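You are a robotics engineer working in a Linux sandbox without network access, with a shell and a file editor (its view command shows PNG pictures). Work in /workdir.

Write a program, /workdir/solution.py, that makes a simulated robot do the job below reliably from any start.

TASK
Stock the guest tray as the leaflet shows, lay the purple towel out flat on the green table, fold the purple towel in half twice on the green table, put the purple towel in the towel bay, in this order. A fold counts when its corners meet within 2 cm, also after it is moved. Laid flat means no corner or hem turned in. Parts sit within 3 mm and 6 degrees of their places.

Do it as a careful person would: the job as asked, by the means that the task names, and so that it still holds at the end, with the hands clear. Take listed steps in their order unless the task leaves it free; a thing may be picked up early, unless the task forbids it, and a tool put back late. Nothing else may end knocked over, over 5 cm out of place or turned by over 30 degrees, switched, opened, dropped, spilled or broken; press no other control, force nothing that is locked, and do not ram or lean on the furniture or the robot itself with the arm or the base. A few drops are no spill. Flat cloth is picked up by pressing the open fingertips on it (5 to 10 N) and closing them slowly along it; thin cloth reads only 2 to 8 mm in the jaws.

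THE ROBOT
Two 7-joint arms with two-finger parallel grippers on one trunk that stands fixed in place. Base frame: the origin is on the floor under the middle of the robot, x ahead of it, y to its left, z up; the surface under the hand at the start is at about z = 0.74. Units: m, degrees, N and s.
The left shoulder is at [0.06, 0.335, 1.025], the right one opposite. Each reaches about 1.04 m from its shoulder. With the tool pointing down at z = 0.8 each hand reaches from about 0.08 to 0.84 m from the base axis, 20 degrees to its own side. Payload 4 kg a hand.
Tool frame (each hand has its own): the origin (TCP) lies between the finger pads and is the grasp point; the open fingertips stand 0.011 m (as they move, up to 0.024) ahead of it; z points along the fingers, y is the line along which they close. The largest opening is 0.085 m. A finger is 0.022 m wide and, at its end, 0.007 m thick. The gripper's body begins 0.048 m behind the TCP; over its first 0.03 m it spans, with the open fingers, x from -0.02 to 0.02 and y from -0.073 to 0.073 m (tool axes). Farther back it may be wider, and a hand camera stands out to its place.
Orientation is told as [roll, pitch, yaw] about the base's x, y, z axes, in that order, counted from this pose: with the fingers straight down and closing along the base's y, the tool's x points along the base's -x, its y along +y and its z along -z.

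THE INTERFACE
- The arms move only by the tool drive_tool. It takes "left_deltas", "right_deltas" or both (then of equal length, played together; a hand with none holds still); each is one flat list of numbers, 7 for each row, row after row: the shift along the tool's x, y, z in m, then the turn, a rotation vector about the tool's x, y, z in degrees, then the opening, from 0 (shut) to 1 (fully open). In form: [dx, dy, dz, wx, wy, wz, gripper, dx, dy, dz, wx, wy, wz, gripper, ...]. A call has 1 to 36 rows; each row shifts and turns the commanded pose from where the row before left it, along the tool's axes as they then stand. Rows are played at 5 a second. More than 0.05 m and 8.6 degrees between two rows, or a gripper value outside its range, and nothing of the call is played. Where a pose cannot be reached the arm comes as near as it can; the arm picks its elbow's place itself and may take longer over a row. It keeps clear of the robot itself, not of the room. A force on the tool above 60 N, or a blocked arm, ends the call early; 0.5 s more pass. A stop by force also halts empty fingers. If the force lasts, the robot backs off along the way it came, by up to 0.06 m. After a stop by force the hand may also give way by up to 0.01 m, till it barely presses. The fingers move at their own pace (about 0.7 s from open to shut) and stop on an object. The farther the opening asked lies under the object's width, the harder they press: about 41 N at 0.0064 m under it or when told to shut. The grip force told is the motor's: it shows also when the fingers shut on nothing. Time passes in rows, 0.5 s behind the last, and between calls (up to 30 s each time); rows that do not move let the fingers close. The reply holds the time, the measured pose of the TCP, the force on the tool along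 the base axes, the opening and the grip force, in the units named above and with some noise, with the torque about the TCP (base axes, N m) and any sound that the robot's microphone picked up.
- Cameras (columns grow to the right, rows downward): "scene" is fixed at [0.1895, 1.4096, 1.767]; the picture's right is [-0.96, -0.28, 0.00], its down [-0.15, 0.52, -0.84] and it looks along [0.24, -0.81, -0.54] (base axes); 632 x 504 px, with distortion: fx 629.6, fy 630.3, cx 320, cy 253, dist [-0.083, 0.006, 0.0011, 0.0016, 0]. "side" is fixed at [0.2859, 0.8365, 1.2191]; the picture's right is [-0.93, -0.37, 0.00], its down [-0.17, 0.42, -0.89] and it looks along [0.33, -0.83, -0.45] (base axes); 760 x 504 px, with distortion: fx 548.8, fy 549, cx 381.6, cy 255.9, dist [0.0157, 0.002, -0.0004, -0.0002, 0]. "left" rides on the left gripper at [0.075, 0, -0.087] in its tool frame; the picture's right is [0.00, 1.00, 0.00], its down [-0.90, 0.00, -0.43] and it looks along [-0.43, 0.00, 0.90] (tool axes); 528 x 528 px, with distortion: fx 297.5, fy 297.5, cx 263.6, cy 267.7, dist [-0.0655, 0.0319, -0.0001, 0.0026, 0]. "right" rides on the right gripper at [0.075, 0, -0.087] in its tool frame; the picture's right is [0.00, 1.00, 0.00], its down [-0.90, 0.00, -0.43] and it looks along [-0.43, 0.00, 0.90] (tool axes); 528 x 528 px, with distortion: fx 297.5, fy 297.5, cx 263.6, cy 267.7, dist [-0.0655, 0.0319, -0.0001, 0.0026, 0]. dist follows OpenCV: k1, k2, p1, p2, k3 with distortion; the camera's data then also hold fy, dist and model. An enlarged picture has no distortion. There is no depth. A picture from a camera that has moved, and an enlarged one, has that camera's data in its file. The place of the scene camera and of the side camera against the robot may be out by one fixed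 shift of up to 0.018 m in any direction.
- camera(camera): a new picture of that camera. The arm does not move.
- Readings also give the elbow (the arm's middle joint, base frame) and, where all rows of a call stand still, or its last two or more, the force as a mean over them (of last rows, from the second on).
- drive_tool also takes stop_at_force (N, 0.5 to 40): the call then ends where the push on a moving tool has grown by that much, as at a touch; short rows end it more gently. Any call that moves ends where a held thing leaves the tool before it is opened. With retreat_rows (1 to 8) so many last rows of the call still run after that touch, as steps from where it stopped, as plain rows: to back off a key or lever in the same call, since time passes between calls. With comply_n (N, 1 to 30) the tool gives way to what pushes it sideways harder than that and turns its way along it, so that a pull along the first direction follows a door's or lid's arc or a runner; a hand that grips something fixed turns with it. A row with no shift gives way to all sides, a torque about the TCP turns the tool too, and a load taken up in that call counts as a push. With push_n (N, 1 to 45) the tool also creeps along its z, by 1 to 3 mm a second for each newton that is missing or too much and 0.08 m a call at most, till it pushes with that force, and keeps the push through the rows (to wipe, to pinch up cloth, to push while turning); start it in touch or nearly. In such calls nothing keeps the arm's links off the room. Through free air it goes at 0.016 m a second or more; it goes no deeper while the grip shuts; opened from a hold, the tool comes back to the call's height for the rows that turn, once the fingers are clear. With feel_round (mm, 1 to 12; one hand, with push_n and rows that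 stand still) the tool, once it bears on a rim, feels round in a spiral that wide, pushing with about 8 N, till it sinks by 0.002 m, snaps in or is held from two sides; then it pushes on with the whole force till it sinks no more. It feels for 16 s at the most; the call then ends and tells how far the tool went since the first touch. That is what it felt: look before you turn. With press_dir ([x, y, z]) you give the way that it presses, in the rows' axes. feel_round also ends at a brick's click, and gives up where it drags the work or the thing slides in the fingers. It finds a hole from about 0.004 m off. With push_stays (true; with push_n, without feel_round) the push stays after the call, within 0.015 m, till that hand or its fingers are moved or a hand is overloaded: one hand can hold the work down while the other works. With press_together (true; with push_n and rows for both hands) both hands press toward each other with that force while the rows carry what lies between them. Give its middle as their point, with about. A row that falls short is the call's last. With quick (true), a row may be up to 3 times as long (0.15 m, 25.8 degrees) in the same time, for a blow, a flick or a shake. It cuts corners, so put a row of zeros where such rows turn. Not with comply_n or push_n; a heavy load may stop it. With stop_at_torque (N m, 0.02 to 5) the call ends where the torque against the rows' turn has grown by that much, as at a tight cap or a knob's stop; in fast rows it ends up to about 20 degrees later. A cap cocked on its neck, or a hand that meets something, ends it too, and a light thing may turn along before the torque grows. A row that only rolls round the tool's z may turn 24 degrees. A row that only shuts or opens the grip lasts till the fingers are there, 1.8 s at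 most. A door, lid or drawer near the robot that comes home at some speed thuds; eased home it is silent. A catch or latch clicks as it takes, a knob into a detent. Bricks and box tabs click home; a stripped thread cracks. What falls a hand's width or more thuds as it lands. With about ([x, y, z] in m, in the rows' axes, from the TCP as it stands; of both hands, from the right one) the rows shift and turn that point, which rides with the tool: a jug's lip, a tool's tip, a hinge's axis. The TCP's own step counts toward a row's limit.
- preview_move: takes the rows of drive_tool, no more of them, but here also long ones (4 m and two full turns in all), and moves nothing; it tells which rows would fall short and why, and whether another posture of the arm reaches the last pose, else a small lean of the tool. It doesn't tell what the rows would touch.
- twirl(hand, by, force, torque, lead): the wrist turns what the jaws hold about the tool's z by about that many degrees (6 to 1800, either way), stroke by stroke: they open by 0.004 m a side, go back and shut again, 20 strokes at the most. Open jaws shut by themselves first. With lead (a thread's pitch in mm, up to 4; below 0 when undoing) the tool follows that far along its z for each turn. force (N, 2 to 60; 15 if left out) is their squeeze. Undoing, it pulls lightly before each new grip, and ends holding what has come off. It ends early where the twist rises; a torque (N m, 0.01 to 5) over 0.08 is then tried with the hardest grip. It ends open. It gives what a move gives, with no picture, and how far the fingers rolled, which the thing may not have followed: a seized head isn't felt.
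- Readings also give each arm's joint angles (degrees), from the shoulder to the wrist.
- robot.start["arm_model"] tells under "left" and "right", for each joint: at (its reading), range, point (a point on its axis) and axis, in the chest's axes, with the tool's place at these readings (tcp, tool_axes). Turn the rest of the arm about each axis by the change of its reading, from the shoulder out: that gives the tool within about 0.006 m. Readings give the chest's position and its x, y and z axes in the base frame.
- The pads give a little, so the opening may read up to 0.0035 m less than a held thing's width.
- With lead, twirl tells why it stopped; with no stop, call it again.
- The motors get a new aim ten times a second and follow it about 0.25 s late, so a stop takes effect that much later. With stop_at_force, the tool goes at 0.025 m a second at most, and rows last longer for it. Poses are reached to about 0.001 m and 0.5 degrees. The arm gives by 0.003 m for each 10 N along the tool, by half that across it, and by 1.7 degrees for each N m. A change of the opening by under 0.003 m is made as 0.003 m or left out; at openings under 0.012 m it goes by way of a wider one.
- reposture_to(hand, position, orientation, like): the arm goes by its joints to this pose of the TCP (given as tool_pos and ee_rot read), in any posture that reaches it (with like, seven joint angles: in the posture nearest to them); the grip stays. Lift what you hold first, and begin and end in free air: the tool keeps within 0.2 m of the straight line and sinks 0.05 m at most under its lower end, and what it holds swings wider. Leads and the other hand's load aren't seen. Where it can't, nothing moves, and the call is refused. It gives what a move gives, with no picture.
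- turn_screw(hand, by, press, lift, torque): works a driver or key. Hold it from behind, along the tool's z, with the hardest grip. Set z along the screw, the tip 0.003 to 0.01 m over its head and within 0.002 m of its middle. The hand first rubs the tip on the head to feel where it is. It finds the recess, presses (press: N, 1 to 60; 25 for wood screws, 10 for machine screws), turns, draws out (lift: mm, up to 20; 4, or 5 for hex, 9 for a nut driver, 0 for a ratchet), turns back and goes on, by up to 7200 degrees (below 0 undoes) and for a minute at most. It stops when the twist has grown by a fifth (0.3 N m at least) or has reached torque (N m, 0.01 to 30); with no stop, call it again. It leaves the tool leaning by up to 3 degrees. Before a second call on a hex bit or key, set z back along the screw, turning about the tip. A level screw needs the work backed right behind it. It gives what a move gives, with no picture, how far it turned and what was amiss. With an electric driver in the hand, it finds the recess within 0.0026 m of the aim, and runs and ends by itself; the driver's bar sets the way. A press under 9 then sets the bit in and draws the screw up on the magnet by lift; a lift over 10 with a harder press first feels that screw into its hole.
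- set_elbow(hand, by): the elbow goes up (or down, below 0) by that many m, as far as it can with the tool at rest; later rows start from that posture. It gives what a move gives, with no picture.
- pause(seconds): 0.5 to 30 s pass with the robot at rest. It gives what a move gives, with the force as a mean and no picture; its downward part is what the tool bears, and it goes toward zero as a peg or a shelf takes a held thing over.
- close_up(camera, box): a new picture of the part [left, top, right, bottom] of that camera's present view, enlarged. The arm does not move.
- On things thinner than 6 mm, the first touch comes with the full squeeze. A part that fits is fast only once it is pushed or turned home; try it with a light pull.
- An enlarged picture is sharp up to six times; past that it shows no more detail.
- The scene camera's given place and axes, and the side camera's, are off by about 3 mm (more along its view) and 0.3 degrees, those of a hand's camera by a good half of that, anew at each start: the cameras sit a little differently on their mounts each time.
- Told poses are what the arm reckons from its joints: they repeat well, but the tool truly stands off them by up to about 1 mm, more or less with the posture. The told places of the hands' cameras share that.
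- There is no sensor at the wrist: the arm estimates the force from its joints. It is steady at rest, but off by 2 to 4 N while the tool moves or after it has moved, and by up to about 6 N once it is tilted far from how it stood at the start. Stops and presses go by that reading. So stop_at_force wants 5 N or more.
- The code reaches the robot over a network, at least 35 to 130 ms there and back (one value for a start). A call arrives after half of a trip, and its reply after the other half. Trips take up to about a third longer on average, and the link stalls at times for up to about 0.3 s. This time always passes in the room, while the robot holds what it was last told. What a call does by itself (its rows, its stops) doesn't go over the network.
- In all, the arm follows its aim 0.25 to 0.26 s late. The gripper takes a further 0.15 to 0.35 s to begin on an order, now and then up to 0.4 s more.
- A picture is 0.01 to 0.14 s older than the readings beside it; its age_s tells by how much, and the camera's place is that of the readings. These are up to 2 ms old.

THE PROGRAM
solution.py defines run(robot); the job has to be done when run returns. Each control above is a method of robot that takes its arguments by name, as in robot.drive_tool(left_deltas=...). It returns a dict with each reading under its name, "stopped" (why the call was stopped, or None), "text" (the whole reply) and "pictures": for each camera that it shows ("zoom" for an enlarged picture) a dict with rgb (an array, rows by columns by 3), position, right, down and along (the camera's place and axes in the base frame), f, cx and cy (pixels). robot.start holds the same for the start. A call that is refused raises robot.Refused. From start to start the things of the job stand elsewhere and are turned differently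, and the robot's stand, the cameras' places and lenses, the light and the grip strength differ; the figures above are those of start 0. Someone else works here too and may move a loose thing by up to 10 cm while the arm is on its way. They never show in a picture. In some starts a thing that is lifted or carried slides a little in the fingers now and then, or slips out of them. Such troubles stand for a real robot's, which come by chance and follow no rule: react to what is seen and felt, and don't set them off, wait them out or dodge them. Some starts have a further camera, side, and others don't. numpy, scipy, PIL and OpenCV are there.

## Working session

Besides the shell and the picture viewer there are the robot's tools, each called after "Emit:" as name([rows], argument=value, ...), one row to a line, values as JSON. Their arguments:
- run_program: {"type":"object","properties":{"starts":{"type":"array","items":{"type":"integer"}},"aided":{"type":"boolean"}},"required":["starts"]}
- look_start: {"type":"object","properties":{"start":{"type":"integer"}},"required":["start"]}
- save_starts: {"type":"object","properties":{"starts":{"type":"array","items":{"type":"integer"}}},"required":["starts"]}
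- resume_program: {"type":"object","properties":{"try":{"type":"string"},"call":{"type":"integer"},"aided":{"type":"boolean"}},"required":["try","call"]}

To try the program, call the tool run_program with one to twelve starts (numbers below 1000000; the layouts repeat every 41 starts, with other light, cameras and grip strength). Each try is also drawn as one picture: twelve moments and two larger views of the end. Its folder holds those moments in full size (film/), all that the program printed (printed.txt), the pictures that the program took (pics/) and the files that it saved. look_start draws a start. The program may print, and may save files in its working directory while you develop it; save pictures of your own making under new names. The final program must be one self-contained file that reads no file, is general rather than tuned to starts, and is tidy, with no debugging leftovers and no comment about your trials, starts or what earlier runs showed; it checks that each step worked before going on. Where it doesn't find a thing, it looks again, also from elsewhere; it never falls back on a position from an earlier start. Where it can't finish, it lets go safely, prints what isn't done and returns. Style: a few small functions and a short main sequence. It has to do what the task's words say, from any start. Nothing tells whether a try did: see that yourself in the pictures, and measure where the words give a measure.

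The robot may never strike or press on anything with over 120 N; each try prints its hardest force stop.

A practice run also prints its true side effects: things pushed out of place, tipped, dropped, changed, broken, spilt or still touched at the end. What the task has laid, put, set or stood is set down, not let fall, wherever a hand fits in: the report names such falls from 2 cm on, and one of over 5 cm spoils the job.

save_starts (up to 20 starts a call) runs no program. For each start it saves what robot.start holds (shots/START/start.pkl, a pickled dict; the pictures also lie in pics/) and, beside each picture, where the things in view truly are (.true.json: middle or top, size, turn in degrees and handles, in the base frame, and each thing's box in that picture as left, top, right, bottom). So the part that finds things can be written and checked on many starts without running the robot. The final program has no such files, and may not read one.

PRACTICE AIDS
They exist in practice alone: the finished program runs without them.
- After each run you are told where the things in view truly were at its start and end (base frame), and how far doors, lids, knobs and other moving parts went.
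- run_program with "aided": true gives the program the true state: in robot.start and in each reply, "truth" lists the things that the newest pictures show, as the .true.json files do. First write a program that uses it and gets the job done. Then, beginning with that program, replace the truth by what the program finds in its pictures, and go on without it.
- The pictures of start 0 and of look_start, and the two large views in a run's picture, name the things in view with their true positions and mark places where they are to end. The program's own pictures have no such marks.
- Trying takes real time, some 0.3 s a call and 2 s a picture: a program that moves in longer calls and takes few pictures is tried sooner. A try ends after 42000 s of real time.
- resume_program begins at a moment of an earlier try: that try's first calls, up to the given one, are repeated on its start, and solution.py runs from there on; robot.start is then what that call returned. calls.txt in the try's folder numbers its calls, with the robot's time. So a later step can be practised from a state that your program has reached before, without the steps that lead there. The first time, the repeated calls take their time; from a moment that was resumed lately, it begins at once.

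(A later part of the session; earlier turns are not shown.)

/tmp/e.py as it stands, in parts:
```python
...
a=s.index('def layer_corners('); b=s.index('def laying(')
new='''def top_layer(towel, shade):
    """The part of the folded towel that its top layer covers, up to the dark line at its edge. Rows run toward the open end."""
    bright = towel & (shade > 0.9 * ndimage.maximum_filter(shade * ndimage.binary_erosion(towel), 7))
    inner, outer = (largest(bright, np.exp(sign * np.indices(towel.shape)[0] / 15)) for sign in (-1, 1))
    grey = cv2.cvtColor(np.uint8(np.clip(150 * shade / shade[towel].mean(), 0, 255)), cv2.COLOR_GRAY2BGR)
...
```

```bash
cd /workdir; cat src/h_towel.py; cat runs/103_start1330/printed.txt; ls runs/103_start1330/pics/*.png | tail -32 | tr '\n' ' '
```

```text
# ---------------------------------------------------------------- the towel

SIDE, LAYER = 0.317, 0.006
BITE = 0.05  # how far the jaws are open when they come down on an edge
OUTSIDE = 0.004  # how far outside an edge the outer finger comes down
FLAP = 0.045  # how far a pinched edge unrolls when it is let go
CORNER_HOLD = 0.013  # how far from a corner a hem is taken, so that the corner itself is in the jaws
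SKEWS = (0.017, -0.002)  # how far the left and the right corner are led to the right in the first fold
EXTRA_LEANS = sorted((max(along, -2 * along) + 3 * abs(across), along, across)
                     for along in range(-30, 41, 5) for across in range(-18, 19, 6))
# The last stations of the fingertips that lay the folded towel down: ahead, aside, height, and the hand's lean.
# Leaning back over the towel lifts the lowest corners, so that they fall with the others; the pull aside smooths it.
STRAIGHT = [(-0.03, 0, 0.045, 10), (0, 0, 0.025, 10)]
SMOOTHING = [(-0.055, 0.018, 0.045, 10), (-0.005, 0.018, 0.025, -25), (0, -0.005, 0.025, -25)]
ALL_LAYERS = 0.0113  # the least that the jaws read when they have a sure hold on four layers
PACKET_HOLDS = ((0.064, 0.024), (0.064, 0), (0.072, 0))  # the bite, and how far from the middle toward the hems
MISMATCH = 0.022  # corners that look this far apart do not meet; the top layer's rounded edge makes them look farther
NIP = 0.009  # the opening that holds the top layer lightly
SWERVE = 3  # how far the folded towel turns to the right when it is drawn by a hold beside its middle
# Points all through the folded towel as it hangs from the jaws, so close that a toothbrush box does not fit between them.
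PACKET = Shape([np.mgrid[-100:101:10, -40:41:10, 12:133:20].reshape(3, -1).T / 1000], [], None, 180)


@dataclass
class Outline:
    """The towel from above. Its corners run far left, near left, near right, far right."""
    corners: np.ndarray
    area: float
    rim: np.ndarray

    @property
    def middle(self):
        return self.corners.mean(0)

    @property
    def lengths(self):
        return np.linalg.norm(self.corners - np.roll(self.corners, -1, axis=0), axis=1)

    def ends(self, side):
        return self.corners[side % 4], self.corners[(side + 1) % 4]

    def outward(self, side):
        first, last = self.ends(side)
        return np.cross(unit(last - first), Z)

    def edge(self, point, outward):
        """How far out the towel reaches on a finger's breadth, along the line through a point."""
        near = self.rim[abs((self.rim - point) @ np.cross(Z, outward)) < 0.011]
        return point + outward * ((near - point) @ outward).max()

    def shown_in(self, view, height):
        """Whether the towel still ends here, as far as the view tells."""
        inward = 0.012 * unit(self.middle - self.rim)
        inside, outside = self.rim + Z * height + inward, self.rim + Z * height - inward
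        purple = view.coloured(TOWEL_COLOUR)
        seen = view.sees(inside) & view.sees(outside)
        agree = (sample(purple, view.project(inside)) - sample(purple, view.project(outside)))[seen]
        note('shown', len(agree), round(float(agree.mean()), 2))  #dev
        return agree.sum() >= 0.6 * len(agree)

    def measures(self, depth, width, tolerance):
        """Whether it is a full rectangle of this size."""
        diagonals = np.linalg.norm(self.corners[:2] - self.corners[2:], axis=1)
        return (abs(self.lengths - (depth, width, depth, width)).max() < tolerance and np.ptp(diagonals) < 2 * tolerance
                and abs(self.area - depth * width) < tolerance * (depth + width))


LEFT, NEAR, RIGHT, FAR = range(4)


@dataclass
class Pinch:
    """One hand's hold on an edge of the towel: the outer finger comes down beside it, the inner one on it."""
    hand: Hand
    edge: np.ndarray
    outward: np.ndarray
    sense: int  # on which side the hand's camera is
    width: float
    layers: int = 1

    def tool(self, tips, outward=None, tilt=0):
        """The pose with the shut fingertips at this point."""
        outward = self.outward if outward is None else outward
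        return backed(tool_pose(tips, heading(outward) + 90 * self.sense, np.cross(Z, outward) * tilt), tip_ahead(0))

    @property
    def flap(self):
        """How much of the towel comes into the jaws."""
        return self.width - OUTSIDE

    def closing(self, width):
        """The pose at this opening with the inner finger on its spot and the outer one low over the table."""
        tilt = np.radians(5 * self.layers)
        tilt = min(tilt, 0.003 * self.layers / max(width, 0.001))
        inner = self.edge - self.outward * self.flap + Z * (0.0035 * self.layers)
        middle = inner + (self.outward * np.cos(tilt) - Z * np.sin(tilt)) * width / 2
        return backed(self.tool(middle, tilt=np.degrees(tilt)), tip_ahead(width) - tip_ahead(0))

    @property
    def start(self):
        return self.closing(self.width)


def sharpened(rough, neighbours, rim, reach):
    """Where the two edges meet that run from a rounded corner toward its neighbours, going by their first stretch."""
    corner = rough
    for _ in range(3):
        normals, offsets = [], []
        for neighbour in neighbours:
            along = unit(neighbour - corner)
            across = np.array([-along[1], along[0]])
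            ahead, aside = (rim - corner) @ along, (rim - corner) @ across
            near = (0.004 < ahead) & (ahead < reach) & (abs(aside) < 0.007)
            if near.sum() < 8 or np.ptp(ahead[near]) < 0.005:
                return rough
            slope, offset = np.polyfit(ahead[near], aside[near], 1)
            normals.append(across - slope * along)
            offsets.append(normals[-1] @ corner + offset)
        corner = np.linalg.lstsq(normals, offsets, rcond=None)[0]
    return corner if distance(corner, rough) < 0.008 else rough


def trace(scene, views, height):
    """The outline, in these views, of the towel with its edges at this height."""
    steps = np.arange(-0.3, 0.3, 0.001)
    points = GRID[scene.towel].mean(0) + steps[:, None, None] * X + steps[:, None] * Y + height * Z
    patch = largest(overhead(views, [view.coloured(TOWEL_COLOUR) for view in views], points) > 0.6)
    if patch.sum() < 5000:
        raise Trouble('the towel is not to be seen')
    patch = ndimage.binary_fill_holes(patch)
    rim = points[ndimage.binary_dilation(patch) & ~patch][:, :2]
    hull = cv2.approxPolyDP(cv2.convexHull(np.float32(rim)), 0.001, True)[:, 0]
    rough = np.array(max(itertools.combinations(hull, 4), key=lambda four: cv2.contourArea(np.array(four))), float)
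    rough = np.roll(rough, -rough.sum(1).argmax(), axis=0)
    corners = [sharpened(rough[i], rough[[i - 1, i - 3]], rim, 0.011 + height) for i in range(4)]
    return Outline(np.insert(corners, 2, TABLE, axis=1), patch.sum() * 1e-6, np.insert(rim, 2, TABLE, axis=1))


def look_at_towel(scene, layers):
    """Look down on the towel with both cameras."""
    for _ in range(2):
        if not scene.towel.any():
            raise Trouble('the towel is not to be seen')
        middle = GRID[scene.towel].mean(0)
        for hand in scene.arms.hands:
            over = tool_pose(flat(middle) + (0, 0.145 * hand.side, 1.06), 90 * hand.side)
            travel(scene, hand, within_reach(hand, over), JAWS)
        scene.arms.play()
        for hand in scene.arms.hands:
            hand.untwist()
        views = [scene.look(hand) for hand in scene.arms.hands]
        scene.map_table(views)
        if scene.towel.any() and distance(GRID[scene.towel].mean(0), middle) < 0.06:
            break
    outline = trace(scene, views, LAYER * layers)
    tnote('look', outline, views)  #dev
    return outline


def together(goals, stride=0.02):
    """Queue straight moves that the hands begin and end together."""
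    rows = max(len(hand.path(hand.aim, hand.yaw, goal, stride)[0]) for hand, goal in goals.items())
    for hand, goal in goals.items():
        hand.go(goal, rows=rows)


def hover(scene, pinches):
    for pinch in pinches:
        travel(scene, pinch.hand, backed(pinch.start, 0.06), pinch.width)
    scene.arms.play()
    for pinch in pinches:
        pinch.hand.arrive()


def draw_in(scene, pinches, rest=0, still_rows=3):
    """Bring the open fingertips down, and queue the rows that draw the outer finger in while the inner one holds still."""
    together({pinch.hand: moved(pinch.start, 0.002 * Z) for pinch in pinches})
    scene.arms.play()
    for pinch in pinches:
        widths = np.clip(pinch.width * np.arange(13, -1 - still_rows, -1) / 11, rest, pinch.width)
        offset = pinch.hand.aim @ inverse(pinch.start)
        for leading, width in zip(widths[1:], widths):
            pinch.hand.step(offset @ pinch.closing((leading + width) / 2), width)


def take(scene, pinches, outline=None):
    """Pinch up the towel, if it still has this outline."""
    hover(scene, pinches)
    if outline and not outline.shown_in(scene.look(pinches[-1].hand), LAYER * pinches[-1].layers):
        raise Trouble('the towel is no longer where it was')
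    draw_in(scene, pinches)
    scene.arms.play(push_n=7)
    tnote('pinched', [(p.hand.name, p.hand.reading('width'), 'G%.1f' % p.hand.reading('grip_force'), p.hand.reading('force'), np.round(p.hand.aim[:3, 3], 4), round((p.edge - place(p.hand.aim, 0.024 * Z)) @ p.outward, 4), p.hand.reading('joint angles')) for p in pinches])  #dev
    for pinch in pinches:
        if not min(0.0026 * pinch.layers, 0.008) < pinch.hand.reading('width') < 0.012 + 0.003 * pinch.layers:
            raise Trouble('the fingers missed the towel')


def let_go(scene, hands, *strokes):
    """Open the jaws in strokes, each a shift of the hands and an opening, and rise."""
    for hand in hands:
        for shift, width in strokes:
            start, opening = hand.aim, max(hand.opening, hand.reading('width'))
            for part in (1 / 4, 2 / 4, 3 / 4, 1, 1):
                hand.step(within_reach(hand, moved(start, shift * part)), opening + (width - opening) * part)
        for rise, stride in ((0.03, 0.01), (0.05, 0.025)):
            hand.go(within_reach(hand, moved(hand.aim, rise * Z)), stride=stride)
    scene.arms.play()
    tnote('let go')  #dev


def unroll(scene, hands, onward):
    """Let go of an edge that has been turned over: it is curled up in the jaws, and has to unroll onward."""
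    let_go(scene, hands, (-0.018 * onward, 0.043), (0.045 * onward + 0.004 * Z, 0.06))


def hem_pinches(scene, outline, side, insets, width):
    """Both hands' holds on the near or far hem, so far from its left and right end."""
    ends = sorted(outline.ends(side), key=lambda corner: -corner[1])
    along, outward = unit(ends[0] - ends[1]), outline.outward(side)
    facing = int(np.sign(outward[0]))
    return [Pinch(hand, outline.edge(end - along * inset * hand.side, outward), outward, hand.side * facing, width)
            for hand, end, inset in zip(scene.arms.hands, ends, insets)]


def flat_spot(scene):
    """The pose of the square of table where the spread towel has most room and both hands reach it."""
    free = scene.table
    for thing in (scene.tray, scene.board, scene.leaflet):
        free = free & ~thing.covers(GRID)
    room = np.minimum(ndimage.distance_transform_edt(free) * CELL, 0.035)
    room += 0.1 * np.minimum(ndimage.distance_transform_edt(~scene.tray.covers(GRID)) * CELL, 0.1)
    middles, best = GRID[::2, ::2].reshape(-1, 3), (-np.inf, None)
    square = np.array([turn(Z, yaw) @ (0.5, at, 0) for yaw in range(0, 360, 90) for at in np.arange(-0.5, 0.5, 0.1)]) * SIDE
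    for yaw in range(-20, 21, 5):
        worth = on_grid(room, middles[:, None] + square @ turn(Z, yaw).T).min(1) - 1e-4 * abs(yaw) - 0.02 * middles[:, 0]
        for hand in scene.arms.hands:
            far, near = (np.linalg.norm(flat(middles + turn(Z, yaw) @ (ahead, 0.13 * hand.side, 0) - hand.shoulder), axis=1)
                         for ahead in (0.14, -0.12))
            worth -= np.maximum(far - 0.7, 0) + np.maximum(0.29 - near, 0)
        best = max(best, (worth.max(), pose(middles[worth.argmax()], turn(Z, yaw))), key=by_score)
    note('flat spot', round(best[0], 4), show(best[1]))  #dev
    return best[1]


def draw_out(scene, outline, side, lift):
    """Take the near or far hem with both hands and draw the towel out over the table, if need be after lifting it clear."""
    spot, insets = flat_spot(scene), (0.018, 0.018) if lift else (0.06, 0.014)
    pinches = hem_pinches(scene, outline, side, insets, BITE if lift else 0.047)
    take(scene, pinches)
    span = min(distance(pinches[0].edge, pinches[1].edge) + 0.01, SIDE - sum(insets) - 0.004)
    outward, hanging = spot[:3, 0] * (1 if side == FAR else -1), SIDE - BITE

    def carry(onward, height, stride):
        middle = spot[:3, 3] + outward * (onward - SIDE / 2) + spot[:3, 1] * (insets[1] - insets[0]) / 2 + Z * height
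        lean = -90 * max(height - 0.03, 0) * np.sign(outward[0])
        tools = [pinch.tool(middle + spot[:3, 1] * pinch.hand.side * span / 2, outward, lean) for pinch in pinches]
        together({pinch.hand: within_reach(pinch.hand, tool) for pinch, tool in zip(pinches, tools)}, stride)

    together({pinch.hand: moved(pinch.hand.aim, 0.02 * Z) for pinch in pinches}, 0.01)
    if lift:
        carry(SIDE / 2 + (outline.middle - spot[:3, 3]) @ outward, hanging + 0.03, 0.025)
        carry(-0.015, hanging + 0.03, 0.025)
        carry(-0.015, hanging + 0.01, 0.025)
        carry(hanging - 0.025, 0.03, 0.02)
    carry(hanging, 0.03, 0.012)
    carry(hanging, 0.015, 0.012)
    scene.arms.play()
    tnote('laid')  #dev
    let_go(scene, scene.arms.hands, (0 * Z, 0.05))


def lay_flat(scene):
    """Draw the towel out till it lies flat, and tell its outline. A pleat left at one hem falls out when the other is taken."""
    for attempt, side in enumerate((NEAR, NEAR, FAR, NEAR, FAR, None)):
        outline = look_at_towel(scene, 1)
        if outline.measures(SIDE, SIDE, 0.018):
            return outline
        if side:
            draw_out(scene, outline, side, lift=attempt > 0)
    raise Trouble('the towel does not lie flat')


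def turn_over(scene, pinches, targets, height):
    """Carry the pinched edge in an arc, till the fingertips stand over the targets at this height."""
    starts = [place(pinch.hand.aim, tip_ahead(0) * Z) for pinch in pinches]
    for angle in np.linspace(0, np.pi, 17)[1:]:
        part, rise = (1 - np.cos(angle)) / 2, Z * (0.105 * np.sin(angle) + height)
        together({pinch.hand: pinch.tool(start + ((target - start) * part + rise) * angle / np.pi)
                  for pinch, start, target in zip(pinches, starts, targets)}, 0.04)
    scene.arms.play()
    tnote('turned')  #dev


def fold_toward(scene):
    """The first fold, once the towel lies flat: both hands lay the far hem on the near one.

    The upper layer goes a little to the right, since it gains on the lower one in the second fold.
    """
    outline = lay_flat(scene)
    scene.hem = outline.ends(NEAR)
    pinches = hem_pinches(scene, outline, FAR, (CORNER_HOLD, CORNER_HOLD), BITE)
    take(scene, pinches, outline)
    onward = outline.outward(NEAR)
    right = np.cross(Z, onward)
    targets = [corner - onward * FLAP + right * (CORNER_HOLD * hand.side + skew)
               for hand, corner, skew in zip(scene.arms.hands, outline.ends(NEAR), SKEWS)]
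    targets = [t + right * (a - b) for t, a, b in zip(targets, VAR.get('skews', SKEWS), SKEWS)]  #dev
    turn_over(scene, pinches, targets, 0.022)
    unroll(scene, scene.arms.hands, onward)


def ease(obstacles, pinch, tools):
    """How well a hand gets to these poses: clear of everything, and well within its reach."""
    points = hand_points(round(1000 * pinch.width))
    gap = min(min(obstacles.gaps(place(tool, points))[1:], default=1) for tool in tools)
    _, spans, _, _, windings = zip(*map(pinch.hand.posture, tools))
    strain = 0.1 * max(max(spans) - 0.66, 0) + 1e-4 * max(np.abs(windings).max() - 120, 0)
    return min(gap, 0.02) - strain - sum(not pinch.hand.reaches(tool) for tool in tools)


def near_corners(outline, hem):
    """Where the near corners of the folded strip lie, going by its outline and by where the lower hem lay before."""
    if max(np.linalg.norm(outline.rim - corner, axis=1).min() for corner in hem) > 0.018:
        hem = outline.ends(NEAR)
    leftward = unit(hem[0] - hem[1])
    onward = np.cross(Z, leftward)
    for corner, outward in zip(hem, (leftward, -leftward)):
        overhang = (outline.edge(corner - 0.025 * outward, onward) - corner) @ onward
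        yield outline.edge(corner - 0.022 * onward, outward) + onward * (0.022 + min(overhang, overhang / 2))


def fold_across(scene):
    """The second fold: one hand lays the left end on the right one, so that the near corners meet."""
    outline = look_at_towel(scene, 2)
    if not outline.measures(SIDE / 2, SIDE, 0.04):
        raise Trouble('the towel is not folded in half')
    left, right = near_corners(outline, scene.hem)
    outward = unit(left - right)
    onward = np.cross(Z, outward)
    edge = outline.edge(left - onward * 0.067, outward)
    target = edge - outward * ((2 * edge - left - right) @ outward - FLAP + 0.006) - onward * 0.004
    options = [Pinch(hand, edge, outward, sense, BITE, 2) for hand in scene.arms.hands for sense in (1, -1)]
    obstacles = Obstacles(scene)
    pinch = max(options, key=lambda option: ease(obstacles, option, [option.start, option.tool(target + 0.03 * Z)]))
    note('AIM', mm([left, right, edge, target]), pinch.hand.name, pinch.sense)  #dev
    park(scene, pinch.hand.other)
    take(scene, [pinch], outline)
    turn_over(scene, [pinch], [target], 0.034)
    unroll(scene, [pinch.hand], -outward)


def top_layer(towel, shade):
    """The part of the folded towel that its top layer covers, up to the dark line at its edge. Rows run toward the open end."""
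    bright = towel & (shade > 0.9 * ndimage.maximum_filter(shade * ndimage.binary_erosion(towel), 7))
    inner, outer = (largest(bright, np.exp(sign * np.indices(towel.shape)[0] / 15)) for sign in (-1, 1))
    grey = cv2.cvtColor(np.uint8(np.clip(150 * shade / shade[towel].mean(), 0, 255)), cv2.COLOR_GRAY2BGR)
    return cv2.watershed(grey, np.int32(np.where(inner, 1, 2 * (outer | ~towel)))) == 1


def layer_corners(scene, hand, corner, axes):
    """Look straight down on the folded towel's corners. Tells where the top one is, and the lower one that stands out most."""
    tool = tool_pose(corner + 0.15 * Z, heading(corner - hand.shoulder) + 90 * hand.side)
    travel(scene, hand, within_reach(hand, moved(tool, flat(corner - place(tool, CAMERA_MOUNT)))), JAWS).arrive()
    view, steps = scene.look(hand), np.arange(-0.08, 0.025, 0.001)
    points = corner + steps[:, None, None] * axes[0] + steps[:, None] * axes[1]
    towel = largest(sample(view.coloured(TOWEL_COLOUR), view.project(points)) > 0.5)
    top = top_layer(towel, ndimage.gaussian_filter(sample(view.rgb, view.project(points))[..., 1], 0.7))
    upper, *lower = (points[mask][(points[mask] @ weights @ [1, 1]).argmax()]
                     for mask, weights in ((top, axes.T), (towel, axes.T * (2, 1)), (towel, axes.T * (1, 2))))
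    cnote(view, corner, axes, upper, lower)  #dev
    return upper, max(lower, key=lambda point: distance(point, upper))


def tug(scene, pinch, pull):
    """Nip the top layer lightly, draw it along, and let it go in the air, where its edge can spring flat."""
    hover(scene, [pinch])
    draw_in(scene, [pinch], NIP, still_rows=0)
    pinch.hand.shift(0.012 * Z, stride=0.006).shift(pull + 0.004 * Z, stride=0.008)
    for part in (1 / 3, 2 / 3, 1):
        pinch.hand.shift(0.008 * pinch.outward - 0.0015 * Z, NIP + (0.056 - NIP) * part)
    pinch.hand.shift(0 * Z).shift(0.06 * Z, stride=0.015).play()


def even_corners(scene, outline, open_end):
    """Tug at the top layer of the stowed towel for as long as its corner falls far short of a lower one."""
    hand, axes, floor = scene.arms.right, np.array([open_end, np.cross(open_end, Z)]), scene.bay[2, 3]
    corner = flat(max(outline.corners, key=lambda corner: corner @ axes.sum(0))) + Z * (floor + 0.014)
    upper, lower = layer_corners(scene, hand, corner, axes)
    for _ in range(4):
        if distance(upper, lower) < MISMATCH:
            return
        outward, along = sorted(axes, key=lambda axis: (upper - lower) @ axis)
        edge, obstacles = flat(upper - 0.02 * along) + Z * (floor + 0.02), Obstacles(scene)
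        pull = (lower - upper) * (1 - 0.003 / distance(upper, lower))
        options = [Pinch(hand, edge, outward, sense, 0.046, 0) for sense in (1, -1)]
        room, pinch = max(((ease(obstacles, option, [option.start, moved(option.start, pull + 0.016 * Z)]), option)
                           for option in options), key=by_score)
        note('TUG', mm(pull @ axes.T), round(room, 4), mm(obstacles.gaps(place(pinch.start, hand_points(46)))), mm(place(inverse(scene.bay), upper)))  #dev
        if room <= 0:
            break
        tug(scene, pinch, pull)
        upper, lower = layer_corners(scene, hand, corner, axes)
    if distance(upper, lower) >= MISMATCH:
        print(f'Not done: the corners of the folded towel lie about {1000 * distance(upper, lower):.0f} mm apart')


def laying(pinch, outline, tips, outward, ending):
    """The poses that lay the hanging towel down till the fingertips are over a point, and what their leans cost."""
    hanging = (pinch.edge - outline.edge(pinch.edge, -pinch.outward)) @ pinch.outward - pinch.flap
    ahead, aside, *_ = ending[0]
    stations = [(ahead + 0.03 - hanging, aside, hanging + clearance, 10) for clearance in (0.05, 0.02)] + ending
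    sideways, yaw, way, cost = np.cross(Z, outward), heading(outward) + 90 * pinch.sense, [], 0
    for ahead, aside, height, lean in stations:
        at = tips + outward * ahead + sideways * aside + Z * height
        for awkwardness, along, across in EXTRA_LEANS:
            tool = backed(tool_pose(at, yaw, (lean + along) * sideways + across * outward), tip_ahead(0))
            if pinch.hand.reaches(tool):
                break
        way.append(tool)
        cost += (5 if lean < 0 else 1) * awkwardness
    return way, cost


def plan_stowing(scene, outline, bite, aside):
    """The best hold on the folded towel's open end, the way it then points in the bay, and the poses that lay it there."""
    hand, obstacles = scene.arms.right, Obstacles(scene)
    outward = unit(np.mean(outline.ends(RIGHT), axis=0) - np.mean(outline.ends(LEFT), axis=0))
    edge = outline.edge(outline.middle + aside * outline.outward(NEAR), outward)
    options = []
    for sense, quarter in itertools.product((1, -1), range(4)):
        pinch = Pinch(hand, edge, outward, sense, bite, 4)
        tips = (edge - outward * (pinch.flap - 0.002) - outline.middle) @ turn(Z, heading(outward))
        laid = scene.bay @ pose(rotation=turn(Z, 90 * quarter + SWERVE))
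        way, leaning = laying(pinch, outline, place(laid, tips), laid[:3, 0], SMOOTHING)
        turning = abs(hand.unwound(way[0]) - hand.unwound(pinch.start))
        options.append((ease(obstacles, pinch, [pinch.start, *way]) - 2e-5 * turning - 5e-5 * leaning, pinch, laid[:3, 0], way))
    note('stow options', [round(float(o[0]), 4) for o in options], [np.int32(yaw_and_lean(t)[1] @ pose(rotation=turn(Z, heading(max(options, key=by_score)[2])))[:3, :2]).tolist() for t in max(options, key=by_score)[3]])  #dev
    return max(options, key=by_score)[1:]


def seen_in_bay(scene):
    """Look down on the bay and find the tray again. Tells the towel's outline, if it lies within the bay's walls."""
    hand, middle = scene.arms.right, scene.bay[:3, 3]
    travel(scene, hand, within_reach(hand, tool_pose(middle + 0.28 * Z, heading(middle - hand.shoulder))), JAWS).arrive()
    view = scene.look(hand)
    sight_tray(scene, view, BAY)
    if sample(view.coloured(TOWEL_COLOUR), view.project(place(scene.bay, loop(150, 150, 40, 15)))).mean() < 0.3:
        return None
    scene.map_table([view])
    outline = trace(scene, [view], 0.03)
    tnote('stowed', outline, [view])  #dev
    note('in bay', mm(place(inverse(scene.bay), outline.rim).min(0)), mm(place(inverse(scene.bay), outline.rim).max(0)))  #dev
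    if abs(place(inverse(scene.bay), outline.rim)).max() > 0.11:
        raise Trouble('the towel lies over the wall of the bay')
    return outline


def let_packet_go(scene, pinch, outward):
    """Open the jaws with the inner finger at rest, so that the layers unroll without being drawn along."""
    let_go(scene, [pinch.hand], (outward * (pinch.width - pinch.hand.reading('width')) / 2 + 0.005 * Z, pinch.flap))


def lift_packet(scene, hand):
    """Pick the folded towel up, by another hold if the lowest layer is barely held. Tells how to lay it down."""
    for hold in PACKET_HOLDS:
        hold = VAR.get('hold', hold)  #dev
        outline = look_at_towel(scene, 4)
        if not outline.measures(SIDE / 2, SIDE / 2, 0.035):
            raise Trouble('the towel is not folded in half twice')
        pinch, onward, way = plan_stowing(scene, outline, *hold)
        *rising, lowest = laying(pinch, outline, pinch.edge - pinch.outward * pinch.flap, pinch.outward, STRAIGHT)[0]
        park(scene, hand.other)
        take(scene, [pinch], outline)
        hand.go(lowest, stride=0.018)
        if hand.reading('width') > ALL_LAYERS or hold == PACKET_HOLDS[-1]:
            break
        let_packet_go(scene, pinch, pinch.outward)
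    for tool in rising[::-1]:
        hand.go(tool, stride=0.018)
    hand.play()
    tnote('lifted')  #dev
    hand.load, hand.held, scene.towel = Thing('towel', PACKET), np.eye(4), np.zeros_like(scene.towel)
    return pinch, onward, way


def stow(scene):
    """Take the folded towel by its open end, which keeps the layers together, and lay it into the bay spine first."""
    hand = scene.arms.right
    if VAR.get('plan'): trial(scene)  #dev
    park(scene, hand.other)
    if seen_in_bay(scene):
        return
    pinch, onward, way = lift_packet(scene, hand)
    travel(scene, hand, way[0]).play()
    tnote('over')  #dev
    for tool in way[1:]:
        hand.go(tool, stride=0.015)
    hand.play()
    tnote('in', (hand.reading('width'), hand.reading('grip_force'), hand.reading('force')))  #dev
    hand.load = None
    let_packet_go(scene, pinch, onward)
    note('bay', show(scene.bay), 'outward', np.round(onward, 2))  #dev
    if not (outline := seen_in_bay(scene)):
        raise Trouble('the towel has not reached the bay')
    even_corners(scene, outline, onward)
Trouble: stopped in row 8 (right hand): the held thing left the tool; the commanded pose is now the measured one
Trouble: stopped in row 5 (right hand): the held thing left the tool; the commanded pose is now the measured one
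runs/103_start1330/pics/312_right.png runs/103_start1330/pics/319_right.png runs/103_start1330/pics/321_right.png runs/103_start1330/pics/324_left.png runs/103_start1330/pics/329_left.png runs/103_start1330/pics/336_right.png runs/103_start1330/pics/338_right.png runs/103_start1330/pics/340_right.png runs/103_start1330/pics/346_right.png runs/103_start1330/pics/348_right.png runs/103_start1330/pics/355_right.png runs/103_start1330/pics/357_right.png runs/103_start1330/pics/359_left.png runs/103_start1330/pics/360_right.png runs/103_start1330/pics/367_left.png runs/103_start1330/pics/368_right.png runs/103_start1330/pics/377_left.png runs/103_start1330/pics/378_right.png runs/103_start1330/pics/380_right.png runs/103_start1330/pics/387_left.png runs/103_start1330/pics/388_right.png runs/103_start1330/pics/390_left.png runs/103_start1330/pics/391_right.png runs/103_start1330/pics/394_left.png runs/103_start1330/pics/401_right.png runs/103_start1330/pics/403_left.png runs/103_start1330/pics/404_right.png runs/103_start1330/pics/406_left.png runs/103_start1330/pics/407_right.png runs/103_start1330/pics/411_right.png runs/103_start1330/pics/419_right.png runs/103_start1330/pics/421_right.png 
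```

```bash
cd /workdir; python3 -c "
import cv2, numpy as np
names=['377_left','378_right','387_left','388_right','390_left','391_right','403_left','404_right','407_right','411_right','419_right','421_right']
out=[]
for n in names:
    c=cv2.imread(f'runs/103_start1330/pics/{n}.png')[:440]
    cv2.putText(c,n,(5,25),0,0.8,(255,255,255),2); out.append(c)
cv2.imwrite('view/a.png',np.vstack([np.hstack(out[i:i+4]) for i in (0,4,8)]))
im=cv2.imread('runs/103_start1330/pics/421_right.png'); cv2.imwrite('view/b.png',cv2.resize(im[150:450,110:410],None,fx=3.5,fy=3.5,interpolation=cv2.INTER_CUBIC))
"
```

```text
(no output)
```

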